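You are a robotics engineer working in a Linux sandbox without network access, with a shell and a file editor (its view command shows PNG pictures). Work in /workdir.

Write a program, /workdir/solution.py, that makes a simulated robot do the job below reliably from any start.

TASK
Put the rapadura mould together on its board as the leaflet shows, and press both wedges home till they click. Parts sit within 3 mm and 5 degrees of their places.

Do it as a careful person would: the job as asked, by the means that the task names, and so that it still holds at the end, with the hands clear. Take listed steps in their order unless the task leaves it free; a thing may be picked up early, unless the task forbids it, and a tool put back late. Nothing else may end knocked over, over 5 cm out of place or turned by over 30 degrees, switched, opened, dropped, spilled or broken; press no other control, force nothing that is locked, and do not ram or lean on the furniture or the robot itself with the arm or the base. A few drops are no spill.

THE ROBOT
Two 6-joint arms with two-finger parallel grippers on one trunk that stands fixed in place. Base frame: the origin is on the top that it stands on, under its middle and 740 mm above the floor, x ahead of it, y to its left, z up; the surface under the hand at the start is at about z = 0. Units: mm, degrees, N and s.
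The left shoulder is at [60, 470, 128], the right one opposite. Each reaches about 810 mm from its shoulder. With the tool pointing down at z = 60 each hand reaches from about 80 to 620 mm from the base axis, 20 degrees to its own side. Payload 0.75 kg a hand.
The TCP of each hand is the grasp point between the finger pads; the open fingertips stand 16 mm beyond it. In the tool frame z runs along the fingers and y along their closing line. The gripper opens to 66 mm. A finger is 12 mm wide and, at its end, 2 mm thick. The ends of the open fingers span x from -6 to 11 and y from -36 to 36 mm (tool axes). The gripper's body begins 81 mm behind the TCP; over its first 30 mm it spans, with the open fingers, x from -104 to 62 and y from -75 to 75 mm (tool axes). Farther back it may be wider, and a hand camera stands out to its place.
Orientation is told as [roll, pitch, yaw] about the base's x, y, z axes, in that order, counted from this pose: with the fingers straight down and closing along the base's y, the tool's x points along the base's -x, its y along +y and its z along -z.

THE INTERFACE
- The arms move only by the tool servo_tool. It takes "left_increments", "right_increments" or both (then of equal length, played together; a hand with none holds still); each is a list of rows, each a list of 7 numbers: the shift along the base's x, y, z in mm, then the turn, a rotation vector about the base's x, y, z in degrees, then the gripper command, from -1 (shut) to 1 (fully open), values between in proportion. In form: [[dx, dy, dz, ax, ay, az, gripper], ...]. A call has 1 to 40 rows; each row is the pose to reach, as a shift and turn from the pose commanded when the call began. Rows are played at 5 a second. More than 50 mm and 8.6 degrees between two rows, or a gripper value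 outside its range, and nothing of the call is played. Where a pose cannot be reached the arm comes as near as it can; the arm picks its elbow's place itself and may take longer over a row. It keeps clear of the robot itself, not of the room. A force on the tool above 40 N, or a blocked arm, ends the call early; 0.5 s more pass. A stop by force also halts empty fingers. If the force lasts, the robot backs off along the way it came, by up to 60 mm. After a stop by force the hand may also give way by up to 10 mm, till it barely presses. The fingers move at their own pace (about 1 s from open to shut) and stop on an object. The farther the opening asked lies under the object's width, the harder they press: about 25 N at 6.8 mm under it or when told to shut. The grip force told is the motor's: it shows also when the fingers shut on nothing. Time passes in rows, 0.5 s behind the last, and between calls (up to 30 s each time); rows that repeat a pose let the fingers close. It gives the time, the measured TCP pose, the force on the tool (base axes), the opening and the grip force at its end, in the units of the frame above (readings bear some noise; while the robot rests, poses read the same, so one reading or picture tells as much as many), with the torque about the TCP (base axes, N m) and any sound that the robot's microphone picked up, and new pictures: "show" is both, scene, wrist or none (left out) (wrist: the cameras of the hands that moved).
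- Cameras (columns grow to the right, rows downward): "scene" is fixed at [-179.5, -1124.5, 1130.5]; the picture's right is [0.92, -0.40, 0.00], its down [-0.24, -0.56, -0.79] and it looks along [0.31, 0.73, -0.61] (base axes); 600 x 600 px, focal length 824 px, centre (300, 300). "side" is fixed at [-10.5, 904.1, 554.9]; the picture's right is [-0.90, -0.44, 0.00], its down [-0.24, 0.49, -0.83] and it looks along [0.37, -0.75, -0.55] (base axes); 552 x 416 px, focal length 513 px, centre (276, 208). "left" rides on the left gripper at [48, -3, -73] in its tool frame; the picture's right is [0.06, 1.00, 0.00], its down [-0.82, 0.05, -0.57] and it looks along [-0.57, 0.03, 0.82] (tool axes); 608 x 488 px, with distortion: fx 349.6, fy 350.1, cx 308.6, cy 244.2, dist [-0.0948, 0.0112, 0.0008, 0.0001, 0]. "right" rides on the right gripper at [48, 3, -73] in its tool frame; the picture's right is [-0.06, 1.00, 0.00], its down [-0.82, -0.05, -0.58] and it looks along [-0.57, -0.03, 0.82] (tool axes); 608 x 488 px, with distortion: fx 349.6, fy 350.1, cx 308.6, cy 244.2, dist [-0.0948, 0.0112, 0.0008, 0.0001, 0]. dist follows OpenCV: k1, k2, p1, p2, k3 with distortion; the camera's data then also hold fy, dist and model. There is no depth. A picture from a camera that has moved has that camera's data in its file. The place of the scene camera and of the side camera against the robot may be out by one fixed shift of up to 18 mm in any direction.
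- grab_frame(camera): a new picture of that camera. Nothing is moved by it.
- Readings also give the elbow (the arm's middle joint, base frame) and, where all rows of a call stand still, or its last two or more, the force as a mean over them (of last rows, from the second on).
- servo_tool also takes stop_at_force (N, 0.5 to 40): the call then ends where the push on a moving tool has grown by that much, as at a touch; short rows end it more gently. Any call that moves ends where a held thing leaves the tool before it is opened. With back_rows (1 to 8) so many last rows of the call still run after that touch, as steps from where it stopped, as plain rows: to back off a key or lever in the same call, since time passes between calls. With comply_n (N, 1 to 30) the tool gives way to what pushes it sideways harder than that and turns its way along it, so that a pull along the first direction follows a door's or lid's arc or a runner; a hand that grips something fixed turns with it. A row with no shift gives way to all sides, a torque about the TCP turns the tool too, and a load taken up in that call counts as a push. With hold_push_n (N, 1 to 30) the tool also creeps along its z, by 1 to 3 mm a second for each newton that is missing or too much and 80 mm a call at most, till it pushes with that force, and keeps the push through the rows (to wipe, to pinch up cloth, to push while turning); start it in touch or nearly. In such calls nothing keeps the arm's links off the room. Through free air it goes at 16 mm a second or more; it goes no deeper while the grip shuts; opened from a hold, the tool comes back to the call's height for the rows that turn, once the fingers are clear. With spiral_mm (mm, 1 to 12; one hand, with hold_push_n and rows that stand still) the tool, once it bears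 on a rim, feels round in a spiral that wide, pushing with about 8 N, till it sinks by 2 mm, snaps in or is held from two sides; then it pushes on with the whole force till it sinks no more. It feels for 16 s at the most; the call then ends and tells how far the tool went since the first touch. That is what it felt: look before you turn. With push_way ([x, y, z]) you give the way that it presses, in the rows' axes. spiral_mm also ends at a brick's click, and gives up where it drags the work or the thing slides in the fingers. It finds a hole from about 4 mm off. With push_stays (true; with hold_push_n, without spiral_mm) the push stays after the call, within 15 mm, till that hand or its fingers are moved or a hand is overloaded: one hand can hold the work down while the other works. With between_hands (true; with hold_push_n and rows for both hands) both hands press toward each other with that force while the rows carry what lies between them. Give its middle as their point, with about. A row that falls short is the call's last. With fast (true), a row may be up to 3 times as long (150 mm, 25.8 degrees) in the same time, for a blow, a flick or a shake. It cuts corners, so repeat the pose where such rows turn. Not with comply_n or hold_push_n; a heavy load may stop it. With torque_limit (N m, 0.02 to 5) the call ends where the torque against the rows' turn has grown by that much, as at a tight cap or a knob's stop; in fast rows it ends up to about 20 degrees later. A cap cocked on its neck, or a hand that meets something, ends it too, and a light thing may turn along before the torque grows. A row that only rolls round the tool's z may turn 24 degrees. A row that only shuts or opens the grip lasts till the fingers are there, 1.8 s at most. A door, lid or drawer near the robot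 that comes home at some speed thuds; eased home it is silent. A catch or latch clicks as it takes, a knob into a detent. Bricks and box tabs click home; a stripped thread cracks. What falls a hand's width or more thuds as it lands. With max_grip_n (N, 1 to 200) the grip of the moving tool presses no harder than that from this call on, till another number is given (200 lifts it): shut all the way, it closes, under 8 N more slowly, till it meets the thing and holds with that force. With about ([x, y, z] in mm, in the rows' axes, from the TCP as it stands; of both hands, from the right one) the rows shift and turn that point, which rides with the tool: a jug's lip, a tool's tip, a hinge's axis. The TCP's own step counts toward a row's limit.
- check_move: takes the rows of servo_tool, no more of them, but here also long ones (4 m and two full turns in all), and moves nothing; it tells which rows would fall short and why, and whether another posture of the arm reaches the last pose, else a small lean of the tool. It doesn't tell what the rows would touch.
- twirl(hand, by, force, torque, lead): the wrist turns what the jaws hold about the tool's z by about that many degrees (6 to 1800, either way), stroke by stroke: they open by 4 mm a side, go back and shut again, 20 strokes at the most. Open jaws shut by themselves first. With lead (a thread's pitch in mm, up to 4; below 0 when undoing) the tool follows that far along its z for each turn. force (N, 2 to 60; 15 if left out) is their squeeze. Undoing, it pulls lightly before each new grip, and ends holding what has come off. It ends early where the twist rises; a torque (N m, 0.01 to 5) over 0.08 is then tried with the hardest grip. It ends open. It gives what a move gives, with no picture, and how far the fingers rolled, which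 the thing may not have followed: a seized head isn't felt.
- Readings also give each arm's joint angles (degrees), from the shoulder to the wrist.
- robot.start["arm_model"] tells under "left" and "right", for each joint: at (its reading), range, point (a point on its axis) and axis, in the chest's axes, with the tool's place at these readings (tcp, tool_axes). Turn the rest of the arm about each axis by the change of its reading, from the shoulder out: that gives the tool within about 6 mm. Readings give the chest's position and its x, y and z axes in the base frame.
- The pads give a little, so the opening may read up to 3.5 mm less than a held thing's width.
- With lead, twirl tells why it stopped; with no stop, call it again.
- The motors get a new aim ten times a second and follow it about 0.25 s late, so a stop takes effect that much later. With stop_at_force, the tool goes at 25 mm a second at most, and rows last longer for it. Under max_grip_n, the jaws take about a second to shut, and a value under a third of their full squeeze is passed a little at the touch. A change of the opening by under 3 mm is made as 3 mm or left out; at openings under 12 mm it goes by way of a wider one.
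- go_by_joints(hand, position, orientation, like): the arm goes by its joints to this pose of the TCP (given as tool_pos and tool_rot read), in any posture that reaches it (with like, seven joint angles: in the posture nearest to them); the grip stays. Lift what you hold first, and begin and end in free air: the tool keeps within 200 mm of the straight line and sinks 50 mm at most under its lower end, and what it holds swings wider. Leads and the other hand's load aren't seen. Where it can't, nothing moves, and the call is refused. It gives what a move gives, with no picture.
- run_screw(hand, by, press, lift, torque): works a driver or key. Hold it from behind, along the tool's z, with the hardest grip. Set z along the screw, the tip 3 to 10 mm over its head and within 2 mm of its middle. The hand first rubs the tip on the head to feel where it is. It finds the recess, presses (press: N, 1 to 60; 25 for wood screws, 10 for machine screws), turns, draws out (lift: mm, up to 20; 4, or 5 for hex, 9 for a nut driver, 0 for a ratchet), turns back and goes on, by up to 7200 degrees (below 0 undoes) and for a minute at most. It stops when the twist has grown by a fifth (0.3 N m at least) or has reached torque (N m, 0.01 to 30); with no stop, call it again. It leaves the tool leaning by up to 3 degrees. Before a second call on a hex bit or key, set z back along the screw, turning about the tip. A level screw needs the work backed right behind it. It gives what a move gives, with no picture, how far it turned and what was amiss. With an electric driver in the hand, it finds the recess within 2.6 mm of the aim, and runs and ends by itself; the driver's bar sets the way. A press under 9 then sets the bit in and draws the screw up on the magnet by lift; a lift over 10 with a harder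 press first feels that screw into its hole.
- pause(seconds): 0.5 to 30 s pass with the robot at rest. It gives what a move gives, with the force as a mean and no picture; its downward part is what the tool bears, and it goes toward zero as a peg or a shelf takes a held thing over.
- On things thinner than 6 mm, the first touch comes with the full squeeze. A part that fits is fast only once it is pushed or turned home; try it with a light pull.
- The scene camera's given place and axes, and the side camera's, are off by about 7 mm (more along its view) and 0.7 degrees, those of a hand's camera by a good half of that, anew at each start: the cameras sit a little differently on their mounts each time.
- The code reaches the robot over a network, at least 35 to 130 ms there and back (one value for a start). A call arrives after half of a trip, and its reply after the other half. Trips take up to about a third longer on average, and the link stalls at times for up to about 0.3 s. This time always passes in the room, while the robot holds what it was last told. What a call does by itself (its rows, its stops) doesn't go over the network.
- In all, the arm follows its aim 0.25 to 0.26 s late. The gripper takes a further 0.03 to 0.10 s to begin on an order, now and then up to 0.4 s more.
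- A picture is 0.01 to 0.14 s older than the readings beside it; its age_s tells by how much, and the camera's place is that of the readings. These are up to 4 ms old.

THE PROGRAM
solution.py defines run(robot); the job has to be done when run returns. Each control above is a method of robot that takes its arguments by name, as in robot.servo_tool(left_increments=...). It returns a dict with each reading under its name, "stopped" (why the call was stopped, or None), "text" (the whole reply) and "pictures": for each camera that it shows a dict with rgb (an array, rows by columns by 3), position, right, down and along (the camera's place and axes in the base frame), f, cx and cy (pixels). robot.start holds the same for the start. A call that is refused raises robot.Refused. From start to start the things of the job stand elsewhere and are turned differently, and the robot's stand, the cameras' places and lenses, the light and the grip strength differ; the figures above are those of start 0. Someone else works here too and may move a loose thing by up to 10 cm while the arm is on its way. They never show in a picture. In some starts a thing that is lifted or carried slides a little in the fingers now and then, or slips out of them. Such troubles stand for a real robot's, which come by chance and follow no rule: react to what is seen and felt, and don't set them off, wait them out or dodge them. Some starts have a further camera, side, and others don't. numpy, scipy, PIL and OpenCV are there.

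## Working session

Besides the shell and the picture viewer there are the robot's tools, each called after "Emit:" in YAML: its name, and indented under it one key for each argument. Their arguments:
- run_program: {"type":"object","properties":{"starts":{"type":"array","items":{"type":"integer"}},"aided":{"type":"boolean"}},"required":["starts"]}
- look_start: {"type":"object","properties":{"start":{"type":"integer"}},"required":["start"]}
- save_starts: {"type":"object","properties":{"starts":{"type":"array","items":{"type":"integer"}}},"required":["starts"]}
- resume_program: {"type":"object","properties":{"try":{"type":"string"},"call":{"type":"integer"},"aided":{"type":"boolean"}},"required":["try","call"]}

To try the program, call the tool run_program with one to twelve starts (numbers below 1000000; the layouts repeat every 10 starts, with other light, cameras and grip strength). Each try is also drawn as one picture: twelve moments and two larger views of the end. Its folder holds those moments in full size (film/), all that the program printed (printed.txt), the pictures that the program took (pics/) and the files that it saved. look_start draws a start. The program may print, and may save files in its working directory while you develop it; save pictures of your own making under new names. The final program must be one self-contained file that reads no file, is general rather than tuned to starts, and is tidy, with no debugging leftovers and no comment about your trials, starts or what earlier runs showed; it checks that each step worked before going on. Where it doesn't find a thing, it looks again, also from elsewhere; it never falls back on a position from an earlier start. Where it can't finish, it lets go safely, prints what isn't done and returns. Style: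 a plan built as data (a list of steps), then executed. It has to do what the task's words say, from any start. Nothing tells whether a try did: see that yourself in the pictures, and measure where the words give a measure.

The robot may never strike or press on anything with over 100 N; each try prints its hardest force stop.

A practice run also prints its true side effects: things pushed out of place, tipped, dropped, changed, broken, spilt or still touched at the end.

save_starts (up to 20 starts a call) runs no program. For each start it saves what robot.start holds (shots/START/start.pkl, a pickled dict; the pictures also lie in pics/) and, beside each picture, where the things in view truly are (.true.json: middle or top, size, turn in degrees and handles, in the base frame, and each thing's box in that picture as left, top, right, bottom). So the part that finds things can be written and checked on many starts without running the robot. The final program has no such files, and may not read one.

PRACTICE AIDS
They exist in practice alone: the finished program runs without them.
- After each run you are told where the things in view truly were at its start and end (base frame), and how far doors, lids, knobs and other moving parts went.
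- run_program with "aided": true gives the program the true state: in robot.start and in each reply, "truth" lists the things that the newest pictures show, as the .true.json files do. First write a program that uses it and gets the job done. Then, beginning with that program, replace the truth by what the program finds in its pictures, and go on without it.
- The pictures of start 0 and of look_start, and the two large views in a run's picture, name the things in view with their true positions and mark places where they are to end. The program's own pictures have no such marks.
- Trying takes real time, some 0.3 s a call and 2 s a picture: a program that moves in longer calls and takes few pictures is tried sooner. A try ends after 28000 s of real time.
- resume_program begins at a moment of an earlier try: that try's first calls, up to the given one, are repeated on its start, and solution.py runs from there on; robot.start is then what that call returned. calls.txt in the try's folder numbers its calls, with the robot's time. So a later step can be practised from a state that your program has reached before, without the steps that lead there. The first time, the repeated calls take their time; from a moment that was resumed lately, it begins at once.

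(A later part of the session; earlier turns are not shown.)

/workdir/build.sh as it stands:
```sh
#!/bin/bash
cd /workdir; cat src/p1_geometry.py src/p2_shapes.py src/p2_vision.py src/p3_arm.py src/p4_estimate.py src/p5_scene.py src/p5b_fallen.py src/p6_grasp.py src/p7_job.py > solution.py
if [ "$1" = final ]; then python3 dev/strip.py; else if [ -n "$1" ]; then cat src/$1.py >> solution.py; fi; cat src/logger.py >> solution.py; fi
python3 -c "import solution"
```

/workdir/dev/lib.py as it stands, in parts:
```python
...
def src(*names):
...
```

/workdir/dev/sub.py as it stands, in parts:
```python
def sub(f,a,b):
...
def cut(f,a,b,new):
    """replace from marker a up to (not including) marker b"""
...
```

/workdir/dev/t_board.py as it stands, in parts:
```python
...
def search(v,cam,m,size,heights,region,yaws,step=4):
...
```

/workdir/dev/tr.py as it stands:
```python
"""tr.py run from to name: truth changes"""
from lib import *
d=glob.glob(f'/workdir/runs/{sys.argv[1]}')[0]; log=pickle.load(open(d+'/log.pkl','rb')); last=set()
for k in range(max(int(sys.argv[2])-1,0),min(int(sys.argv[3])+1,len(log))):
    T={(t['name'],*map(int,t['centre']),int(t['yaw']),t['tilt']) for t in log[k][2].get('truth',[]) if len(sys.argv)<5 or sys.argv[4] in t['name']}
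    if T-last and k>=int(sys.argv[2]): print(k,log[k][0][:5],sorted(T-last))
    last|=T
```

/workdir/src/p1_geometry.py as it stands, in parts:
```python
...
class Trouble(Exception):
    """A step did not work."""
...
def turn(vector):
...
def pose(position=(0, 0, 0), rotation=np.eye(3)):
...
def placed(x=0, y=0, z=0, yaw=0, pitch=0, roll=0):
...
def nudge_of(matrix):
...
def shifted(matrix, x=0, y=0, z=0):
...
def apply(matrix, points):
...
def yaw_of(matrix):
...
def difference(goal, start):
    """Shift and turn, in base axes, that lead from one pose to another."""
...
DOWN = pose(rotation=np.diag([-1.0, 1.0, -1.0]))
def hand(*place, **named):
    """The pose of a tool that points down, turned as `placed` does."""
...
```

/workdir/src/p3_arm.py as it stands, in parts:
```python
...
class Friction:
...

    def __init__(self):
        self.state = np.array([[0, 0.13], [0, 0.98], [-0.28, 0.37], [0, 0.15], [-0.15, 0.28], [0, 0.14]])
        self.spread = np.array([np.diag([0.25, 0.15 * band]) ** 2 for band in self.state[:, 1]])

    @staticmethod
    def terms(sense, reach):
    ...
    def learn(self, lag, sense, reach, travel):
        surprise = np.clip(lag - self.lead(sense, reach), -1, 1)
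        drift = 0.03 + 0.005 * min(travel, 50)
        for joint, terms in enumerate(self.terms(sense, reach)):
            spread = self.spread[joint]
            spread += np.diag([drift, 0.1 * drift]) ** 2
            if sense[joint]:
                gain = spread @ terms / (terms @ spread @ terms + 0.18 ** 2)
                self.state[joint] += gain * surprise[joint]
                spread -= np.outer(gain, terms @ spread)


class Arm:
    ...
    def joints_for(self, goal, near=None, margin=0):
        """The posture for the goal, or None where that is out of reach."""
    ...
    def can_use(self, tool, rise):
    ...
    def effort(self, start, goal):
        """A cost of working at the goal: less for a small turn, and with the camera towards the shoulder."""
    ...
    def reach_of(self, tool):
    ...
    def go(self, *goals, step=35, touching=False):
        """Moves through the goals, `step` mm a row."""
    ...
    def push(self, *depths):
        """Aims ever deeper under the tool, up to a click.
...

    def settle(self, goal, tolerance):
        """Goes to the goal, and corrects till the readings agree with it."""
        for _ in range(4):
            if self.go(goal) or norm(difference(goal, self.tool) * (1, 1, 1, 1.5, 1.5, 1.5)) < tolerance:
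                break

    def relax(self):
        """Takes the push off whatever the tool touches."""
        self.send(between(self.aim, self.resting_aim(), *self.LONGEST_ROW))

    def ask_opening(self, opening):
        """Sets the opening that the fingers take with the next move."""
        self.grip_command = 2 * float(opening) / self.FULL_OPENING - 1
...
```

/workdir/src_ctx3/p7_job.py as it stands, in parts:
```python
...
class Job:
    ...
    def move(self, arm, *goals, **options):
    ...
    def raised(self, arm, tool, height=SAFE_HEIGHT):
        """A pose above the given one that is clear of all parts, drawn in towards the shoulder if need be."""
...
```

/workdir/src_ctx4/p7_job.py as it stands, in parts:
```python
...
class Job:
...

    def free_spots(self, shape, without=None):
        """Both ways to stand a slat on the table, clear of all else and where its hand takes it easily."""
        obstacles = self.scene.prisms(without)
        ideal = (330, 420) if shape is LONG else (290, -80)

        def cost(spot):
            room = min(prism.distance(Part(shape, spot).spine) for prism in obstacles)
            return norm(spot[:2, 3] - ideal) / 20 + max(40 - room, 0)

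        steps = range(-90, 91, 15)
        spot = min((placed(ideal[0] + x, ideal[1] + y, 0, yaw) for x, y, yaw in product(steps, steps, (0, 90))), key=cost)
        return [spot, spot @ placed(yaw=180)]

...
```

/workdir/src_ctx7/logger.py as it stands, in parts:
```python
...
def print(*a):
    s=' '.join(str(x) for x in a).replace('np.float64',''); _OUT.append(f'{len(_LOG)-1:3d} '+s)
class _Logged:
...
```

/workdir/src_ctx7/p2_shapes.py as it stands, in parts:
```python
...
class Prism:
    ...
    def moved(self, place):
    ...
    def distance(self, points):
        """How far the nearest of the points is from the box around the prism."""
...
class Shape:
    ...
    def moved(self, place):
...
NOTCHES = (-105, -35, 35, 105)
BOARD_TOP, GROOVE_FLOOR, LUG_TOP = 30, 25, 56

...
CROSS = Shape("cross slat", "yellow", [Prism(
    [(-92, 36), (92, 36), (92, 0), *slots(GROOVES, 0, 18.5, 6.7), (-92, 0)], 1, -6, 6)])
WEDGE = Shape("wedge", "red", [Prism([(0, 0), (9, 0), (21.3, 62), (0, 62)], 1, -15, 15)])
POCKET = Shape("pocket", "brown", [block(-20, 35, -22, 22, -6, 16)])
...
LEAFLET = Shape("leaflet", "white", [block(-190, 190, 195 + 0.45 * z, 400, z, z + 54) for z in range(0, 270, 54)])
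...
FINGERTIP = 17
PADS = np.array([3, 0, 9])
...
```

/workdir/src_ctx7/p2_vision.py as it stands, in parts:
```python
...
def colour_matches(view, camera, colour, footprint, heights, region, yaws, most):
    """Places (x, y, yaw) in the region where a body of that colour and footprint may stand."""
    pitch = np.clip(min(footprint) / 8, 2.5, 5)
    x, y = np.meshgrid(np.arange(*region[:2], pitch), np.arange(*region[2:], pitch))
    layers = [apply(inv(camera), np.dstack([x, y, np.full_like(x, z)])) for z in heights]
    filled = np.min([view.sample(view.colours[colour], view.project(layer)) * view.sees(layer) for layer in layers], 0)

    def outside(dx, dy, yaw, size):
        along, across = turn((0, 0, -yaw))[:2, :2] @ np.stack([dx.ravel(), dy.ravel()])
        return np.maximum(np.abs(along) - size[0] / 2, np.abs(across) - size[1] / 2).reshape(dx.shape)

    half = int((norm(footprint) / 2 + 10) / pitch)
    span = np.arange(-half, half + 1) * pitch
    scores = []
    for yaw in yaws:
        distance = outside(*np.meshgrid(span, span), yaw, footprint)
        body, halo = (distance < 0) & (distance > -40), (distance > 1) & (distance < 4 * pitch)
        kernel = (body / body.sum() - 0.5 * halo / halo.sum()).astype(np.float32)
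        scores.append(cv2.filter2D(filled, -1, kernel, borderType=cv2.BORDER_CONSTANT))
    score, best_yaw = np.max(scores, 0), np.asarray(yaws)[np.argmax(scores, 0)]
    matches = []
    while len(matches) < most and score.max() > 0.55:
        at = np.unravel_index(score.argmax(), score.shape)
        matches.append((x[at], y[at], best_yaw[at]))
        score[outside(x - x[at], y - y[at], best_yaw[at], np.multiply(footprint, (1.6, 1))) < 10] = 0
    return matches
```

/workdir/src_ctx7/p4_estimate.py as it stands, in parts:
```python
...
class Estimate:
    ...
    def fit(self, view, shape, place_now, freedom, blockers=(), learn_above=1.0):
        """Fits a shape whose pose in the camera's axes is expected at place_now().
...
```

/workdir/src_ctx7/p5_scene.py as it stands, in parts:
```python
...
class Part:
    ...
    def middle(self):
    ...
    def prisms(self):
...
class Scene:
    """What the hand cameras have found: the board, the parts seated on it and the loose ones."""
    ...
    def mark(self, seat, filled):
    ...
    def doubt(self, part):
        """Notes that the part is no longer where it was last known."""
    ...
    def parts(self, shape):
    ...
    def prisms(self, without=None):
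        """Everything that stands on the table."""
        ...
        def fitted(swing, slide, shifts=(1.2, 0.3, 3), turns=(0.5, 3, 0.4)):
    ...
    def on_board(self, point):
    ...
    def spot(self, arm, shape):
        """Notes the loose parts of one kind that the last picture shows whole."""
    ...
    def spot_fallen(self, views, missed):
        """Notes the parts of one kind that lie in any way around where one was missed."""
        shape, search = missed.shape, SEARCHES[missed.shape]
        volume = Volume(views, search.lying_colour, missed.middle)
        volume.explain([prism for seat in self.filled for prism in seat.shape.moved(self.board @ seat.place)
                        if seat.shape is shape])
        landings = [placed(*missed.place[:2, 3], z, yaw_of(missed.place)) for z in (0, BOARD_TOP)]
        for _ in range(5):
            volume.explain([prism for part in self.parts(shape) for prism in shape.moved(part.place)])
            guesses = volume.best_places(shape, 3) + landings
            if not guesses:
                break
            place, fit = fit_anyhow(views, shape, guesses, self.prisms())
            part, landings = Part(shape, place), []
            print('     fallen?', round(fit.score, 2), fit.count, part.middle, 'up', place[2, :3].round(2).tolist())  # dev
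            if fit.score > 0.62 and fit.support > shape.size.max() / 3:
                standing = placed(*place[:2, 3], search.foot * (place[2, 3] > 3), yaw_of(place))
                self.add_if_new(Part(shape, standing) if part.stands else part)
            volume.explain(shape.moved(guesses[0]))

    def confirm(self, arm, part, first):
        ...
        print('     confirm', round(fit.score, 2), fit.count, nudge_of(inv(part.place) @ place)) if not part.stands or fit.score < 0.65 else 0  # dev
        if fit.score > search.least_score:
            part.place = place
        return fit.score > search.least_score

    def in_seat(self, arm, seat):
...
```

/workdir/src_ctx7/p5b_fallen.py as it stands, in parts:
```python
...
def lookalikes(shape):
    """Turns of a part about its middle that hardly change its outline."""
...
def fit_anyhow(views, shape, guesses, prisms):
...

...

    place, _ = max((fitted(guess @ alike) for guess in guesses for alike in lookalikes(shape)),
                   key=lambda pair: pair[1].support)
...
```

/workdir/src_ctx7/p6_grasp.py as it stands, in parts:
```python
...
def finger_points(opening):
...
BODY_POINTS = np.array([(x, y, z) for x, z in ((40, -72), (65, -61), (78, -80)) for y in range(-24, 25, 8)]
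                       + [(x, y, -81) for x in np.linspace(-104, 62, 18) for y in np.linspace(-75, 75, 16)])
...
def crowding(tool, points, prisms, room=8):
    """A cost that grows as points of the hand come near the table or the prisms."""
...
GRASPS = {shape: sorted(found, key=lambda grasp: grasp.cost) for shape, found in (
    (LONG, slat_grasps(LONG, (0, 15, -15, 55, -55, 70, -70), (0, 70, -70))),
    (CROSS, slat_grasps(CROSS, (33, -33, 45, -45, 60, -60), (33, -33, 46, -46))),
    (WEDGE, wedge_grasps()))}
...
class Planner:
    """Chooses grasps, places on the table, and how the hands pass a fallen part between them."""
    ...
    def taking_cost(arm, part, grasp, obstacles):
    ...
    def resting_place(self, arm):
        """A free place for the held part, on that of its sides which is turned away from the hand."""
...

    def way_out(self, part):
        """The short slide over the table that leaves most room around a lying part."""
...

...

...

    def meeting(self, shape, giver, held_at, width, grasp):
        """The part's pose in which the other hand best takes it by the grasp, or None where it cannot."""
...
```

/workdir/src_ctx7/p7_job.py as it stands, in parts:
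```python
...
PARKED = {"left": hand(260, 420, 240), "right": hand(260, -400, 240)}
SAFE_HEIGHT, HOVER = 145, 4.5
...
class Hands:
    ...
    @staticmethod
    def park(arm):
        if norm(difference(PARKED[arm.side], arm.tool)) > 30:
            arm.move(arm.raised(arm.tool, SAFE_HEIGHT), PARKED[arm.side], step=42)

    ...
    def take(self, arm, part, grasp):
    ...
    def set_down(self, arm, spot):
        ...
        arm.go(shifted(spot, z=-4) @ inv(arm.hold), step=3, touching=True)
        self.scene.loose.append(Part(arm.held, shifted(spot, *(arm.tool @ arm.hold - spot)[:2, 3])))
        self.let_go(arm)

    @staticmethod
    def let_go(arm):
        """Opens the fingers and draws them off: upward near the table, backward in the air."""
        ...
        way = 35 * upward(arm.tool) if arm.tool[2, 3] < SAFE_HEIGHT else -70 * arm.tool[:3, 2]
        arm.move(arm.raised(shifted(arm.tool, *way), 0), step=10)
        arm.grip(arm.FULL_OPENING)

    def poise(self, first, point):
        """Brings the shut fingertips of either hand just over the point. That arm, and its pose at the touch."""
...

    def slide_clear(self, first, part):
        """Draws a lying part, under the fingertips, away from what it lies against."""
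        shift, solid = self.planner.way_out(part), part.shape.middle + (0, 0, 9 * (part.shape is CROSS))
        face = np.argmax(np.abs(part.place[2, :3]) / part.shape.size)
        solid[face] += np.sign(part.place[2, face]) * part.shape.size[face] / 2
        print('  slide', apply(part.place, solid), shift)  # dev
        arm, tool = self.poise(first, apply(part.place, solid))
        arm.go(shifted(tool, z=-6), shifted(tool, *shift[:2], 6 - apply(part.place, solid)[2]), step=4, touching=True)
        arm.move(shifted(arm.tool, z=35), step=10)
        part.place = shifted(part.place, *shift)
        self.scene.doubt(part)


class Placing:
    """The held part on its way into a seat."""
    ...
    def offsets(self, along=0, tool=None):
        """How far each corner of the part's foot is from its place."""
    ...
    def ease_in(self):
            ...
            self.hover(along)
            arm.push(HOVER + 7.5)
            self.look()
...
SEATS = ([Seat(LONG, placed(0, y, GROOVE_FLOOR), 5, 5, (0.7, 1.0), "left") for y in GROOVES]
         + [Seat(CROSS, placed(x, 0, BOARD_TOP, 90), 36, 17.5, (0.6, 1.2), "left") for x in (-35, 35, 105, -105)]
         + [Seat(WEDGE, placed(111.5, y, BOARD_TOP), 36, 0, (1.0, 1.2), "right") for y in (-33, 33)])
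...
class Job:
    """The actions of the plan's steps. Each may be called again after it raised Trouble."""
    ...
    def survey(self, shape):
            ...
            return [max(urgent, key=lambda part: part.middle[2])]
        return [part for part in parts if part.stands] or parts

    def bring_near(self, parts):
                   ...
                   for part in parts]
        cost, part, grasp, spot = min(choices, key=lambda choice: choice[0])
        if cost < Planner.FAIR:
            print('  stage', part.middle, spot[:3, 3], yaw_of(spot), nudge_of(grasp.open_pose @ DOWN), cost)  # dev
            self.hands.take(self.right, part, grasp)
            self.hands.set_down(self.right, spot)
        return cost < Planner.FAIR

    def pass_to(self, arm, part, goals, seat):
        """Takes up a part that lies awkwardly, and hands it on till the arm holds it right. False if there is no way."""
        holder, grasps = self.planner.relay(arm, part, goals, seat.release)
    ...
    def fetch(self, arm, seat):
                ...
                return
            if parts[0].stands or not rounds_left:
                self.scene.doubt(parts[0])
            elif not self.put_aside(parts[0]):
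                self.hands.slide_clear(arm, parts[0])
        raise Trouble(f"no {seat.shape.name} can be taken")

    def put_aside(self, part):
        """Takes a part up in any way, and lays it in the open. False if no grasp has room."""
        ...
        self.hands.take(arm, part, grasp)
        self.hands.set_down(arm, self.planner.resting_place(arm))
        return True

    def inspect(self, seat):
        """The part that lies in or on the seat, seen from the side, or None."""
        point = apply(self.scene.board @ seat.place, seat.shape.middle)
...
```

```bash
cd /workdir; ./build.sh; cd dev; cat > stuck.py <<'E'
from lib import *
import types
S=types.ModuleType('S'); sys.modules['S']=S
exec(compile(src('p1_geometry','p2_shapes','p2_vision','p3_arm','p4_estimate','p5_scene','p5b_fallen','p6_grasp','p7_job'),'sol','exec'),S.__dict__)
def load(run):
    D=pickle.load(open(f'/workdir/dev/stuck_{run}.pkl','rb'))
    S.Scene.find_mount=lambda *a:None
    job=S.Job(types.SimpleNamespace(start=D['start'])); sc=job.scene
    sc.estimate.state=D['state']; sc.board_found=True
    for s,a in sc.arms.items(): a.joints=D['joints'][s]
    for i in D['filled']: sc.mark(S.SEATS[i],True)
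    sh={s.name:s for s in (S.LONG,S.CROSS,S.WEDGE)}
    sc.pockets=[S.POCKET.moved(f)[0] for f in D['pockets']]
    part=S.Part(sh[D['name']],D['part']); sc.loose=[part]+[S.Part(sh[n],p) for n,p in D['loose']]
    return job,part
if __name__=='__main__':
    job,part=load(sys.argv[1]); sc=job.scene; print(part.middle,part.place[:3,:3],[p.frame[:3,3] for p in sc.pockets])
    groups={'things':sc.prisms(part),'pockets':sc.pockets,'leaflet':S.LEAFLET.moved(sc.board)}
    for g in S.GRASPS[part.shape]:
        T=part.place@g.open_pose
        if T[2,2]>-0.6: continue
        if abs(g.roll): continue
        f=S.apply(T,S.finger_points(g.opening)); b=S.apply(T,S.BODY_POINTS)
        print(T[:3,3].round(),T[:3,2].round(1),'cam',T[:3,0].round(1),g.width,[a.can_use(T,45) for a in sc.arms.values()],'table',f[:,2].min().round(1),b[:,2].min().round(),{k:(round(min(p.distance(f) for p in v),1),round(min(p.distance(b) for p in v))) for k,v in groups.items()})
E
python3 stuck.py 025_start8 | sed 's/np.float64//g; s/np.True_/T/g; s/np.False_/F/g' | head -70
```

```text
[509.87 -32.46  10.25] [[-0.01 -0.46  0.89]
 [-0.01 -0.89 -0.46]
 [ 1.   -0.01  0.  ]] [array([ 526.17, -137.81,    6.14]), array([526.41, -83.59,   6.32])]
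[500. -28.  18.] [-0.6  0.3 -0.8] cam [ 0.7 -0.4 -0.6] 30.0 [False, False] table -1.3 24.0 {'things': ((49.5), 111), 'pockets': ((0.9), 19), 'leaflet': ((-26.1), -25)}
[504. -30.  14.] [-0.6  0.3 -0.8] cam [-0.7  0.4  0.6] 30.0 [False, False] table -1.9 10.0 {'things': ((50.3), 91), 'pockets': ((-3.5), 17), 'leaflet': ((-26.5), -26)}
[491. -23.  19.] [ 0.1 -0.  -1. ] cam [ 0.9 -0.5  0.1] 30.0 [False, False] table 1.0 86.0 {'things': ((34.0), 23), 'pockets': ((18.5), 63), 'leaflet': ((-7.1), -10)}
[496. -25.  19.] [ 0.1 -0.  -1. ] cam [-0.9  0.5 -0.1] 30.0 [False, False] table 1.1 73.0 {'things': ((41.1), 31), 'pockets': ((14.6), 80), 'leaflet': ((-11.6), -5)}
[484. -19.  12.] [ 0.7 -0.4 -0.6] cam [ 0.6 -0.3  0.8] 30.0 [True, False] table -2.4 -18.0 {'things': ((-7.8), -13), 'pockets': ((21.1), 90), 'leaflet': ((4.6), 43)}
[487. -21.  16.] [ 0.7 -0.4 -0.6] cam [-0.6  0.3 -0.8] 30.0 [True, False] table -1.6 4.0 {'things': ((0.8), -11), 'pockets': ((20.5), 104), 'leaflet': ((4.0), 37)}
[530. -43.  21.] [-0.6  0.3 -0.8] cam [ 0.7 -0.4 -0.6] 30.0 [False, False] table 2.2 27.0 {'things': ((83.4), 135), 'pockets': ((-9.8), 41), 'leaflet': ((-24.8), -26)}
[535. -45.  17.] [-0.6  0.3 -0.8] cam [-0.7  0.4  0.6] 30.0 [False, False] table 1.6 14.0 {'things': ((84.1), 118), 'pockets': ((-10.0), 41), 'leaflet': ((-25.7), -25)}
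[521. -38.  22.] [ 0.1 -0.  -1. ] cam [ 0.9 -0.5  0.1] 30.0 [False, False] table 4.5 89.0 {'things': ((65.8), 34), 'pockets': ((-4.4), 68), 'leaflet': ((-24.3), -6)}
[526. -41.  23.] [ 0.1 -0.  -1. ] cam [-0.9  0.5 -0.1] 30.0 [False, False] table 4.6 77.0 {'things': ((74.3), 52), 'pockets': ((-5.2), 78), 'leaflet': ((-25.5), -6)}
[514. -35.  15.] [ 0.7 -0.4 -0.6] cam [ 0.6 -0.3  0.8] 30.0 [True, False] table 1.1 -15.0 {'things': ((22.6), -14), 'pockets': ((-1.8), 78), 'leaflet': ((-21.0), 15)}
[517. -36.  20.] [ 0.7 -0.4 -0.6] cam [-0.6  0.3 -0.8] 30.0 [True, False] table 1.8 8.0 {'things': ((29.7), -10), 'pockets': ((-2.2), 80), 'leaflet': ((-22.7), 11)}
[497. -26.  19.] [-0.4  0.2 -0.9] cam [ 0.8 -0.4 -0.4] 30.0 [False, False] table -0.4 48.0 {'things': ((49.3), 82), 'pockets': ((7.9), 28), 'leaflet': ((-20.6), -26)}
[502. -28.  17.] [-0.4  0.2 -0.9] cam [-0.8  0.4  0.4] 30.0 [False, False] table -0.8 47.0 {'things': ((50.2), 75), 'pockets': ((2.6), 37), 'leaflet': ((-24.9), -26)}
[494. -24.  19.] [-0.1  0.1 -1. ] cam [ 0.9 -0.5 -0.2] 30.0 [False, False] table 0.8 69.0 {'things': ((44.5), 52), 'pockets': ((13.5), 46), 'leaflet': ((-14.4), -18)}
[488. -21.  17.] [ 0.3 -0.2 -0.9] cam [ 0.8 -0.4  0.4] 30.0 [True, False] table -0.5 55.0 {'things': ((21.1), -6), 'pockets': ((20.8), 75), 'leaflet': ((1.4), 4)}
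[493. -24.  19.] [ 0.3 -0.2 -0.9] cam [-0.8  0.4 -0.4] 30.0 [False, False] table -0.2 53.0 {'things': ((29.3), 1), 'pockets': ((19.1), 88), 'leaflet': ((-3.9), -23)}
[499. -27.  18.] [-0.1  0.1 -1. ] cam [-0.9  0.5  0.2] 30.0 [False, False] table 0.7 81.0 {'things': ((49.8), 58), 'pockets': ((9.3), 61), 'leaflet': ((-19.0), -24)}
[486. -20.  15.] [ 0.5 -0.3 -0.8] cam [ 0.7 -0.4  0.6] 30.0 [True, False] table -1.7 19.0 {'things': ((6.4), -11), 'pockets': ((20.7), 82), 'leaflet': ((4.2), 20)}
[490. -22.  18.] [ 0.5 -0.3 -0.8] cam [-0.7  0.4 -0.6] 30.0 [True, False] table -1.1 29.0 {'things': ((15.6), -4), 'pockets': ((19.9), 96), 'leaflet': ((3.5), 8)}
[527. -42.  22.] [-0.4  0.2 -0.9] cam [ 0.8 -0.4 -0.4] 30.0 [False, False] table 3.0 51.0 {'things': ((83.2), 107), 'pockets': ((-7.6), 52), 'leaflet': ((-25.1), -26)}
[532. -44.  20.] [-0.4  0.2 -0.9] cam [-0.8  0.4  0.4] 30.0 [False, False] table 2.6 51.0 {'things': ((84.1), 97), 'pockets': ((-8.8), 54), 'leaflet': ((-25.2), -26)}
[524. -40.  23.] [-0.1  0.1 -1. ] cam [ 0.9 -0.5 -0.2] 30.0 [False, False] table 4.3 72.0 {'things': ((78.3), 71), 'pockets': ((-6.6), 58), 'leaflet': ((-25.2), -15)}
[518. -37.  20.] [ 0.3 -0.2 -0.9] cam [ 0.8 -0.4  0.4] 30.0 [False, False] table 2.9 59.0 {'things': ((48.7), 5), 'pockets': ((-3.5), 78), 'leaflet': ((-25.8), -11)}
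[523. -39.  23.] [ 0.3 -0.2 -0.9] cam [-0.8  0.4 -0.4] 30.0 [False, False] table 3.3 56.0 {'things': ((59.5), 27), 'pockets': ((-4.4), 79), 'leaflet': ((-24.1), -26)}
[529. -43.  22.] [-0.1  0.1 -1. ] cam [-0.9  0.5  0.2] 30.0 [False, False] table 4.1 84.0 {'things': ((83.6), 75), 'pockets': ((-7.1), 70), 'leaflet': ((-24.6), -18)}
[516. -36.  18.] [ 0.5 -0.3 -0.8] cam [ 0.7 -0.4  0.6] 30.0 [True, False] table 1.8 22.0 {'things': ((31.8), -7), 'pockets': ((-2.6), 79), 'leaflet': ((-23.3), -1)}
[520. -38.  22.] [ 0.5 -0.3 -0.8] cam [-0.7  0.4 -0.6] 30.0 [True, False] table 2.3 33.0 {'things': ((42.6), 3), 'pockets': ((-3.4), 79), 'leaflet': ((-24.5), -15)}
[533. -44.   9.] [-0.7  0.4 -0.6] cam [-0.6  0.3  0.8] 30.0 [False, False] table -5.1 -19.0 {'things': ((81.0), 125), 'pockets': ((-10.3), 27), 'leaflet': ((-26.2), -26)}
[529. -43.  14.] [-0.7  0.4 -0.6] cam [ 0.6 -0.3 -0.8] 30.0 [False, False] table -4.3 3.0 {'things': ((80.3), 144), 'pockets': ((-11.0), 27), 'leaflet': ((-26.4), -25)}
[529. -42.  14.] [-0.6  0.3 -0.7] cam [ 0.6 -0.3 -0.7] 30.0 [False, False] table -4.5 13.0 {'things': ((80.4), 135), 'pockets': ((-10.6), 31), 'leaflet': ((-25.9), -24)}
```

```bash
cd /workdir; python3 - <<'E'
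import pickle,numpy as np
np.set_printoptions(suppress=True,linewidth=200,precision=1)
for d,a,b in (('025_start8',746,756),('025_start20',918,927),('025_start20',938,946)):
    L=pickle.load(open('runs/'+d+'/log.pkl','rb')); print(d)
    for i in range(a,b):
        n,k,o=L[i]
        if n!='servo_tool': print(i,n); continue
        side='left' if 'left_increments' in k else 'right'
        r=np.array(k[side+'_increments'])
        print(i,side,len(r),r[-1][:3],o[side+'_tool_pos'],o[side+'_tool_rot'],o[side+'_wrist_force'],[(t['centre'],t['yaw']) for t in o['truth'] if t['name']=='wedge' and t['centre'][0]>450])
E
grep -h -A2 " slide " runs/02[0-5]_start*/out.txt | grep -E "slide|fallen" | cut -c1-120 | head -30
```

```text
025_start8
746 left 13 [-187.6  386.6   -1.6] [254.7, 416.4, 235.5] [-2.5, -0.5, 0.6] [3.7, -1.3, 2.5] [([503.0, -36.0, 11.0], -27.0)]
747 right 40 [213.8 317.9 -82.6] [467.7, -83.2, 152.4] [-3.6, 10.2, -164.8] [-9.8, -9.2, -2.8] [([503.0, -36.0, 11.0], -27.0)]
748 right 7 [ 31.5  36.6 -91.2] [498.7, -43.4, 64.1] [-1.3, 11.3, -149.5] [-2.1, -3.0, 1.5] [([503.0, -36.0, 11.0], -27.0)]
749 grab_frame
750 right 2 [  0.7   1.  -17.8] [500.5, -43.1, 46.8] [-1.1, 11.8, -149.8] [0.6, -0.9, 2.8] [([503.0, -36.0, 11.0], -27.0)]
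751 right 2 [-0.3  3.6  3. ] [499.4, -42.3, 44.5] [-0.9, 11.4, -149.8] [-4.9, -5.6, 0.7] [([503.0, -36.0, 11.0], -27.0)]
752 right 2 [ 0.1  2.7 32.9] [500.0, -39.7, 53.5] [-1.1, 12.4, -149.6] [11.4, 10.6, -0.2] [([503.0, -36.0, 11.0], -27.0)]
753 right 2 [ -1.   -5.1 -36.3] [499.0, -40.3, 47.0] [-1.0, 11.8, -149.9] [2.5, 2.7, 2.6] [([503.0, -36.0, 11.0], -27.0)]
754 right 22 [-48.3 -37.3   0. ] [449.4, -82.2, 24.1] [-0.8, 11.6, -149.6] [8.2, 9.0, -1.9] [([502.0, -36.0, 11.0], 1.0)]
755 right 5 [ 2.2  1.  39.9] [449.6, -82.5, 59.1] [-0.8, 11.6, -149.6] [-0.5, -1.2, -4.2] [([502.0, -36.0, 11.0], 1.0)]
025_start20
918 left 19 [ 235.5   -1.  -170.6] [513.0, 85.1, 62.9] [-1.7, -13.4, -26.9] [3.0, -1.9, 2.4] [([515.0, 72.0, 4.0], -55.0)]
919 grab_frame
920 left 2 [ -2.2 -11.7 -13.2] [510.4, 73.4, 48.1] [-2.6, -14.1, -28.5] [2.5, -1.7, 2.6] [([515.0, 72.0, 4.0], -55.0)]
921 left 2 [ 9.1 11.4 -1.9] [518.4, 82.8, 45.7] [-2.2, -14.1, -27.3] [0.7, -1.2, 1.8] [([515.0, 72.0, 4.0], -55.0)]
922 left 2 [-10.3 -10.6  -1.7] [508.6, 75.4, 40.7] [-1.9, -13.1, -28.5] [-5.5, 6.3, 0.7] [([515.0, 72.0, 4.0], -55.0)]
923 left 2 [ 5.   6.5 -1.4] [511.4, 79.9, 37.8] [-2.2, -12.4, -28.1] [-10.7, 9.1, -1.1] [([515.0, 72.0, 4.0], -55.0)]
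924 left 14 [  2.3 -38.9 -16.9] [524.1, 47.2, 36.6] [-1.6, -13.5, -27.7] [-10.6, 13.5, 8.8] [([517.0, 68.0, 4.0], -53.0)]
925 left 6 [ 5.6  7.4 47.2] [522.2, 49.0, 66.5] [-1.2, -13.0, -28.5] [-12.2, 10.6, -2.5] [([517.0, 68.0, 4.0], -55.0)]
926 left 17 [ -9.5  85.2 160.8] [513.1, 132.1, 230.3] [14.9, -18.4, -117.4] [-11.4, 5.6, -6.0] [([517.0, 68.0, 4.0], -55.0)]
025_start20
938 left 8 [  59.7  -23.9 -189.3] [513.4, 80.3, 50.0] [-1.5, -12.2, -28.4] [1.8, -2.0, 3.0] [([517.0, 68.0, 4.0], -55.0)]
939 grab_frame
940 left 2 [  0.2 -10.3  -8.3] [513.6, 74.2, 35.5] [-1.7, -12.4, -28.3] [-8.6, 7.8, 0.1] [([517.0, 68.0, 4.0], -55.0)]
941 left 2 [-2.5  1.2 -1.3] [511.8, 73.7, 34.6] [-1.2, -12.1, -29.6] [-8.4, 8.6, -1.3] [([517.0, 68.0, 4.0], -55.0)]
942 left 2 [ 2.3  3.2 -0.4] [512.9, 74.8, 34.0] [-1.5, -11.8, -28.5] [-9.9, 9.8, -2.4] [([517.0, 68.0, 4.0], -55.0)]
943 left 2 [-2.2 -3.1  0.5] [513.1, 73.9, 33.9] [-1.4, -11.7, -29.2] [-9.1, 7.9, -0.4] [([517.0, 68.0, 4.0], -55.0)]
944 left 10 [  4.1 -19.9 -14.8] [523.7, 57.7, 34.4] [-1.3, -13.2, -28.4] [-11.8, 14.3, 10.2] [([519.0, 66.0, 4.0], -55.0)]
945 left 6 [ 6.3  6.  61.9] [521.9, 58.1, 63.7] [-1.0, -12.9, -28.9] [3.4, -2.7, -1.3] [([519.0, 65.0, 4.0], -55.0)]
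604   slide [336.8 -58.9  15.2] [-17.5 -30.3   0. ]
627      fallen? 0.87 273 [333.  -59.7   4.5] up [-0.98, -0.0, 0.2]
627   slide [334.8 -60.8  15. ] [-17.5 -30.3   0. ]
649      fallen? 0.8 275 [331.2 -62.1   4.3] up [-0.98, -0.0, 0.2]
696   slide [331.9 -55.3  14.9] [-17.5 -30.3   0. ]
718      fallen? 0.85 275 [326.9 -59.1   4.3] up [-0.98, -0.01, 0.2]
411   slide [ 450.1 -160.1   26.8] [-35.   0.   0.]
432      fallen? 0.73 753 [ 448.  -159.4   15.5] up [-0.0, -0.8, 0.6]
432   slide [ 451.6 -159.4   25.7] [-35.   0.   0.]
450      fallen? 0.84 742 [ 448.2 -159.    15. ] up [0.0, 0.79, 0.61]
450   slide [ 451.7 -159.    25.3] [-35.   0.   0.]
470      fallen? 0.76 739 [ 448.4 -158.7   15.4] up [0.0, 0.8, 0.6]
505   slide [ 451.6 -158.4   25.6] [-35.   0.   0.]
523      fallen? 0.76 746 [ 448.1 -158.4   15.4] up [-0.0, -0.81, 0.59]
523   slide [ 451.8 -158.3   25.6] [-35.   0.   0.]
543      fallen? 0.73 803 [ 446.4 -157.8    6. ] up [0.0, 1.0, 0.0]
567   slide [450.7 -53.2  30.1] [-26.8 -22.5   0. ]
586      fallen? 0.89 254 [391.8 -87.4  14.7] up [-0.0, 1.0, -0.0]
491   slide [418.  -13.9  51.3] [-32.5 -56.3   0. ]
508      fallen? 0.84 220 [418.5 -37.7  28.4] up [0.16, -0.88, 0.44]
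508      fallen? 0.73 281 [472.3  -6.7  36.6] up [-0.01, 0.0, 1.0]
533   slide [411.7 -35.6  41.6] [-49.8 -41.8   0. ]
551      fallen? 0.81 261 [415.7 -53.3  18.5] up [-0.79, -0.07, 0.61]
 95   slide [339.9 494.1  12.4] [-17.5 -30.3   0. ]
110      fallen? 0.78 828 [330.1 468.2   6.2] up [-0.0, 1.0, 0.01]
665   slide [573.6 -25.5  30.3] [-11.3 -64.    0. ]
683   slide [573.6 -25.5  30.3] [-11.3 -64.    0. ]
701   slide [573.6 -25.5  30.3] [-11.3 -64.    0. ]
719   slide [573.6 -25.5  30.3] [-11.3 -64.    0. ]
737   slide [573.6 -25.5  30.3] [-11.3 -64.    0. ]
```

```bash
cd /workdir; awk '$1>=20 && $1<=260' runs/025_start4/out.txt | grep -vE " take |gripped" | cut -c1-170 | head -70; cd dev; python3 tr.py 025_start4 25 160 long | cut -c1-150 | head -50
```

```text
 22   found long slat [((373.0), (452.0), (21.0), 2), ((340.0), (542.0), (20.0), 11), ((327.0), (356.0), (21.0), 5)]
 22   chose [327.3 355.8  20.5] [ -3.    0.   36.2   0.   -0.  180. ] 0.7
 35 stand long slat 1 in its groove: TROUBLE forced drop
 35 recover
 46      in seat 0.24 347 [-0.6 -1.2 -3.9  3.5  0.5  0.2]
 48      in seat 0.26 168 [ 0.2 -0.6 -3.1  2.2  0.3 -0.1]
 50      in seat 0.24 192 [-0.  -0.9 -4.2  0.7 -0.2  0.1]
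 53      in seat 0.15 201 [ 0.2  0.2 -1.7 -0.   0.2  0. ]
 53 stand long slat 1 in its groove
 64      fallen? 0.29 408 [309.8 250.   24.4] up [0.0, -0.15, -0.99]
 72   found long slat [((374.0), (453.0), (21.0), 2), ((341.0), (543.0), (21.0), 11)]
 72   chose [374.1 452.9  20.5] [ 3.   0.  36.2  0.   0.   0. ] 0.8
 87    line up 1.26 [ 0.6 -0.1 12.3  0.2  0.2  0.3]
 88    hover 0 1.85 [ 1.6  1.   9.   0.5 -0.5 -0.3] [ 6.4 -7.4 -0.4]
 89    hover 0 1.28 [ 1.   1.3  9.2  0.5 -0.5 -0.2] [ 2.1 -3.3 -3.4]
 90    hover 0 0.99 [ 0.7  1.4  9.4  0.5 -0.4  0.1] [ 2.1 -2.7 -1.3]
 92    peck  0 [-0.2 -0.   0.2 -0.2 -0.  -0. ] [-5.2  5.4  3.3] 0.3
 98      in seat 0.73 369 [-0.2  0.1  0.2  0.2 -0.   0.1]
 98 stand long slat 2 in its groove
108      fallen? 0.29 334 [288.1 232.6  23.6] up [-0.0, -0.1, -1.0]
116   found long slat [((340.0), (544.0), (21.0), 11)]
116   chose [340.3 543.6  20.5] [ 3.   0.  36.2  0.   0.   0. ] 0.7
133       still 0.25 slid 0.28 [-1.5 -0.1 -0.9  0.1  2.9  0.4]
133       still 0.28 slid 0.7 [-7.3 -0.1  9.8 -0.1 17.5  0.4]
133    line up 11.12 [-2.7 -0.9 37.4  1.3 15.4  0.5]
138       still 0.15 slid 0.21 [ 1.2 -0.3  3.3  0.5 -2.4  0.2]
138       still 0.21 slid 0.29 [-3.  -0.3  1.9  0.5  8.8 -0. ]
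138    line up 5.57 [ 3.7 -0.6 19.   0.2 -1.   0.4]
142    !! stopped in row 2 (left hand): the force on the tool passed its limit at 41 N (the readings are from after the stop); the commanded pose is now the measured one 
143       still 0.1 slid 0.17 [ 1.3 -0.1  3.2  0.1 -4.1  0. ]
143       still 0.17 slid 0.25 [-3.  -0.2  4.6  0.4 10.6  0.3]
143    line up 4.96 [ 3.3 -0.9 17.8  0.1 -0.7  0.2]
148       still 0.1 slid 0.21 [ 2.3 -0.1  3.7  0.1 -5.7  0.1]
148       still 0.21 slid 0.25 [-2.2 -0.2  6.   0.3 11.1  0.2]
148    line up 4.67 [ 3.3 -0.4 17.3  0.5 -0.6 -0. ]
149    !! stopped in row 2 (left hand): the force on the tool passed its limit at 40 N (the readings are from after the stop); the commanded pose is now the measured one 
150       still 0.1 slid 0.19 [ 1.6  0.   4.5 -0.1 -3.7  0. ]
150       still 0.19 slid 0.26 [-1.8 -0.3  4.4  0.5  8.5  0.2]
150    line up 4.53 [ 3.1 -0.6 17.4  0.5 -0.6 -0.1]
150 stand long slat 2 in its groove: TROUBLE the long slat does not come in line with its seat
150 recover
158       still 0.26 slid 0.34 [-1.5  0.1 -1.4 -0.2  4.5 -0.2]
158       still 0.34 slid 0.46 [ 1.9  0.1  1.4 -0.2 -4.6 -0.3]
169      in seat 0.31 424 [-0.4  0.7  0.4  3.1  0.1 -0.3]
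171      in seat 0.11 207 [-0.4 -0.3 -2.1  1.8 -0.2  0. ]
173      in seat 0.09 202 [ 0.1 -0.4 -1.7  1.5  0.6 -0. ]
176      in seat 0.3 192 [ 0.6  0.2 -4.5 -2.2 -0.3  0.3]
178      in seat 0.24 335 [ 0.3 -1.4 -7.7  3.8 -0.4 -0.1]
180      in seat 0.25 183 [ 0.3 -0.8 -3.9  3.6  0.3  0.1]
182      in seat 0.24 186 [-0.  -1.1 -4.8  3.6 -1.3  0.4]
184      in seat 0.21 280 [ 2.3 -0.1  0.6  1.9  0.1  0.5]
184 stand long slat 1 in its groove
196      fallen? 0.79 894 [401.  149.7  36.8] up [0.0, -1.0, -0.01]
206      fallen? 0.14 378 [310.8 250.   24.5] up [0.0, -0.01, -1.0]
214   found long slat [((401.0), (150.0), (37.0), -90), ((334.0), (420.0), (21.0), 0)]
214   relay right [401.  149.7  36.8] [([74.0, -13.0, 20.0], [-0.5, 0.9, 0.0]), ([3.0, 0.0, 36.0], [0.0, 0.0, -1.0])]
220      confirm 0.91 180 [-0.5  1.4  0.4  1.  -0.   0.2]
234      confirm 0.67 210 [ 0.6 -1.2  1.3 -0.2  0.4 -0.2]
239      confirm 0.68 216 [ 0.3 -0.5  0.1  0.  -0.1  0. ]
256    line up 2.48 [ 1.5  0.8 12.   0.4 -0.2 -0.2]
258    line up 0.54 [ 0.  -0.2 12.  -0.1 -0.1  0.1]
259    hover 0 1.04 [ 0.6 -0.1  9.9  0.1 -0.4 -0.1] [ 3.5 -3.   0.2]
260    hover 0 0.94 [ 0.5  0.2  9.8  0.2 -0.4 -0.2] [ 1.8 -1.8 -0.2]
32 servo [('long slat', 327, 358, 40, 5, 0)]
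33 servo [('long slat', 327, 358, 120, 5, 0)]
34 servo [('long slat', 350, 282, 120, 36, 0)]
35 servo [('long slat', 350, 282, 77, 36, 0)]
82 servo [('long slat', 376, 454, 40, 2, 0)]
83 servo [('long slat', 376, 454, 121, 2, 0)]
84 servo [('long slat', 386, 151, 121, -90, 0)]
86 servo [('long slat', 386, 150, 58, -90, 0)]
88 servo [('long slat', 387, 149, 54, -90, 1)]
89 servo [('long slat', 387, 150, 55, -90, 1)]
91 servo [('long slat', 386, 151, 46, -90, 0)]
125 servo [('long slat', 340, 544, 40, 11, 0)]
126 servo [('long slat', 340, 544, 119, 11, 0)]
127 servo [('long slat', 317, 149, 122, -90, 0)]
129 servo [('long slat', 321, 148, 84, -90, 16), ('long slat', 350, 283, 79, 34, 7)]
130 servo [('long slat', 322, 148, 83, -91, 16), ('long slat', 351, 282, 79, 33, 7)]
131 servo [('long slat', 321, 148, 83, -90, 16), ('long slat', 351, 282, 79, 32, 8)]
132 servo [('long slat', 319, 148, 82, -89, 16), ('long slat', 349, 283, 80, 32, 14)]
133 grab_ [('long slat', 318, 148, 82, -89, 16)]
134 servo [('long slat', 319, 147, 82, -89, 16), ('long slat', 350, 282, 80, 30, 12)]
135 servo [('long slat', 319, 147, 82, -90, 16), ('long slat', 351, 283, 80, 29, 11), ('long slat', 387, 150, 46, -90, 0)]
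136 servo [('long slat', 351, 283, 80, 29, 12)]
137 servo [('long slat', 319, 147, 82, -89, 15), ('long slat', 351, 283, 80, 28, 13)]
140 servo [('long slat', 351, 284, 80, 28, 14)]
141 servo [('long slat', 351, 284, 80, 28, 13)]
147 servo [('long slat', 351, 284, 81, 29, 14)]
155 servo [('long slat', 327, 154, 121, -90, 17), ('long slat', 333, 409, 8, 2, 88)]
156 servo [('long slat', 327, 154, 122, -90, 17), ('long slat', 333, 410, 6, 2, 90)]
157 servo [('long slat', 330, 427, 130, 0, 18), ('long slat', 401, 150, 36, -90, 90)]
159 servo [('long slat', 322, 425, 41, 0, 4)]
160 servo [('long slat', 327, 422, 47, 0, 2)]
```

```bash
cd /workdir/dev; python3 - <<'E'
from sub import *
# friction stays within what a joint can do
sub('p3_arm','''                spread -= np.outer(gain, terms @ spread)
''','''                spread -= np.outer(gain, terms @ spread)
        self.state = np.clip(self.state, self.USUAL - self.LEEWAY, self.USUAL + self.LEEWAY)
''')
sub('p3_arm','''
    def __init__(self):
        self.state = np.array([[0, 0.13], [0, 0.98], [-0.28, 0.37], [0, 0.15], [-0.15, 0.28], [0, 0.14]])
        self.spread = np.array([np.diag([0.25, 0.15 * band]) ** 2 for band in self.state[:, 1]])
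''','''    USUAL = np.array([[0, 0.13], [0, 0.98], [-0.28, 0.37], [0, 0.15], [-0.15, 0.28], [0, 0.14]])
    LEEWAY = (1.4, 0.6)

    def __init__(self):
        self.state = self.USUAL.copy()
        self.spread = np.array([np.diag([0.25, 0.15 * band]) ** 2 for band in self.USUAL[:, 1]])
''')
cut('p3_arm','    def settle(','    def relax','''    def settle(self, goal, tolerance):
        """Goes to the goal through free air, and corrects till the readings agree with it."""
        for _ in range(4):
            self.move(goal)
            miss = norm(difference(goal, self.tool) * (1, 1, 1, 1.5, 1.5, 1.5))
            if miss < tolerance:
                return
        if miss > 5: print('   settle', miss, difference(goal, self.tool), self.force)  # dev
        if miss > 15:
            raise Trouble(f"something is in the way of the {self.side} hand")

''')
# fallen parts
cut('p5b_fallen','    place, _ = max((fitted(guess @ alike)',None,'''    def best_of(starts):
        return max((fitted(start @ alike) for start in starts for alike in lookalikes(shape)),
                   key=lambda pair: pair[1].support)

    place, _ = best_of(guesses)
    place, _ = best_of([place @ placed(shift) for shift in ((0,) if shape is WEDGE else (0, -35, 35, -68, 68))])
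    return best_of([place])


''')
sub('p5_scene','''for z in (0, BOARD_TOP)]''','''for z in heights]''')
sub('p5_scene','''        landings = [''','''        heights = (0, BOARD_TOP, LUG_TOP, MOULD_TOP) if self.on_board(missed.middle) else (0, BOARD_TOP)
        landings = [''')
sub('p2_shapes','BOARD_TOP, GROOVE_FLOOR, LUG_TOP = 30, 25, 56','BOARD_TOP, GROOVE_FLOOR, LUG_TOP, MOULD_TOP = 30, 25, 56, 66')
sub('p5_scene','''        if fit.score > search.least_score:
            part.place = place
        return fit.score > search.least_score
''','''        is_there = fit.score > (search.least_score if first and part in self.loose else 0.5)
        if is_there:
            part.place = place
        return is_there
''')
# pecks go to a fixed depth
sub('p7_job','arm.push(HOVER + 7.5)','arm.push(max(self.offsets()[:, 2].mean() - gate, HOVER) + 7.5)')
# ways out
cut('p6_grasp','    def way_out(','    def meeting(','''    def way_out(self, part, first):
        """From where to where shut fingertips slide a lying part into the open.

        They push it from behind if they find room there, and else draw it along under them.
        """
        obstacles = self.scene.obstacles(without=part)
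        points = np.vstack([part.spine, apply(part.place, part.shape.outline)]) * (1, 1, 0) + (0, 0, 10)

        def room(shift):
            return min(prism.distance(points + shift) for prism in obstacles)

        def merit(shift):
            reach = min(arm.reach_of(pose(part.middle + shift)) for arm in self.scene.arms.values())
            return min(room(shift), 32) + min(room(shift / 2), 5) - norm(shift) / 20 - max(reach - 560, 0) / 3

        shifts = [turn((0, 0, yaw)) @ (length, 0, 0) for yaw, length in product(range(0, 360, 20), (20, 35, 50, 65))]
        shifts.sort(key=merit, reverse=True)
        for shift in shifts[:14]:
            way = shift / norm(shift)
            line = np.array([*part.middle[:2], 4]) - np.outer(np.arange(0, 200, 2), way)
            behind = next(point for point in line if part.prisms[0].distance([point]) > 14)
            if self.touching(behind, first)[0] < self.FAIR:
                return behind, behind + shift + 10 * way
        solid = part.shape.middle + (0, 0, 9 * (part.shape is CROSS))
        face = np.argmax(np.abs(part.place[2, :3]) / part.shape.size)
        solid[face] += np.sign(part.place[2, face]) * part.shape.size[face] / 2
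        top = apply(part.place, solid)
        return top - (0, 0, 6), np.array([*(top + shifts[0])[:2], 6])

    def touching(self, point, first):
        """The cost, the arm and the pose with which shut fingertips best come down on the point."""
        obstacles, points = self.scene.obstacles(), np.vstack([finger_points(0), BODY_POINTS])
        tools = [hand(*point, yaw, lean) @ pose((-PADS[0], 0, -FINGERTIP))
                 for yaw, lean in product(range(0, 360, 30), (0, 12, -12, 24, -24, 34, -34))]
        costs = [100 * (1 + tool[2, 2]) + 4 * crowding(shifted(tool, z=4), points, obstacles, 4) for tool in tools]
        return min(((cost + arm.effort(arm.tool, tool) + (arm is not first) if cost < self.HOPELESS else np.inf, arm, tool)
                    for arm in self.scene.arms.values() for cost, tool in zip(costs, tools)), key=lambda choice: choice[0])

''')
cut('p7_job','    def slide_clear(','class Placing','''    def slide_clear(self, first, part):
        """Slides a lying part away from what it lies against."""
        start, end = self.planner.way_out(part, first)
        print('  slide', part.middle, start, end)  # dev
        arm, tool = self.poise(first, start + (0, 0, 6))
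        arm.go(shifted(tool, z=-6), shifted(tool, *(end - start - (0, 0, 6))), step=4, touching=True)
        arm.move(shifted(arm.tool, z=35), step=10)
        part.place = shifted(part.place, *(end - start)[:2])
        self.scene.doubt(part)


''')
sub('p6_grasp','''    def free_spots(self''','''    def within_reach(self, arm, part):
        return any(self.taking_cost(arm, part, grasp, []) < self.EASY for grasp in GRASPS[part.shape] if grasp.seats)

    def free_spots(self''')
sub('p7_job','''        return [part for part in parts if part.stands] or parts
''','''        return sorted(parts, key=lambda part: not part.stands)
''')
cut('p7_job','        cost, part, grasp, spot = min(choices','    def pass_to','''        cost, part, grasp, spot = min(choices, key=lambda choice: choice[0])
        if cost > Planner.FAIR or not self.planner.within_reach(self.left, Part(CROSS, spot)):
            return False
        print('  stage', part.middle, spot[:3, 3], yaw_of(spot), nudge_of(grasp.open_pose @ DOWN), cost)  # dev
        self.hands.take(self.right, part, grasp)
        self.hands.set_down(self.right, spot)
        return True

''')
sub('p7_job','''            if parts[0].stands or not rounds_left:
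                self.scene.doubt(parts[0])
            elif not self.put_aside(parts[0]):
                self.hands.slide_clear(arm, parts[0])
''','''            if parts[-1].stands or not rounds_left:
                self.scene.doubt(parts[-1])
            elif not self.put_aside(parts[-1]):
                self.hands.slide_clear(arm, parts[-1])
''')
sub('p7_job','''        arm.move(arm.raised(shifted(arm.tool, *way), 0), step=10)
''','''        clear = arm.raised(shifted(arm.tool, *way), 0)
        if arm.joints_for(clear) is not None:
            arm.move(clear, step=10)
''')
sub('p7_job','''        self.scene.loose.append(Part(arm.held, shifted(spot, *(arm.tool @ arm.hold - spot)[:2, 3])))
        self.let_go(arm)
''','''        part = Part(arm.held, shifted(spot, *(arm.tool @ arm.hold - spot)[:2, 3]))
        self.scene.loose.append(part)
        self.let_go(arm)
        return part
''')
sub('p7_job','''                self.hands.set_down(arm, self.planner.resting_place(arm))
            else:
                self.hands.let_go(arm)
            if arm.lost:
''','''                arm.lost = self.hands.set_down(arm, self.planner.resting_place(arm))
            elif not self.hands.is_parked(arm):
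                self.hands.let_go(arm)
            self.hands.park(arm)
            if arm.lost:
''')
sub('p7_job','''    def park(arm):
        if norm(difference(PARKED[arm.side], arm.tool)) > 30:
''','''    def is_parked(arm):
        return norm(difference(PARKED[arm.side], arm.tool)) < 30

    def park(self, arm):
        if not self.is_parked(arm):
''')
E
cd ..; sed -n '/def poise/,/def slide_clear/p' src/p7_job.py; ./build.sh
```

```text
    def poise(self, first, point):
        """Brings the shut fingertips of either hand just over the point. That arm, and its pose at the touch."""
        cost, arm, tool = self.planner.touching(point, first)
        if cost > Planner.HOPELESS:
            raise Trouble(f"no fingertip gets at {point.round()}")
        self.travel(arm, shifted(tool, z=25), 0)
        self.scene.look(arm)
        arm.settle(shifted(tool, z=8), 1.2)
        return arm, tool

    def press(self, first, point):
        arm, tool = self.poise(first, point)
        arm.push(20)
        arm.move(shifted(tool, z=25), step=10)

    def slide_clear(self, first, part):
```

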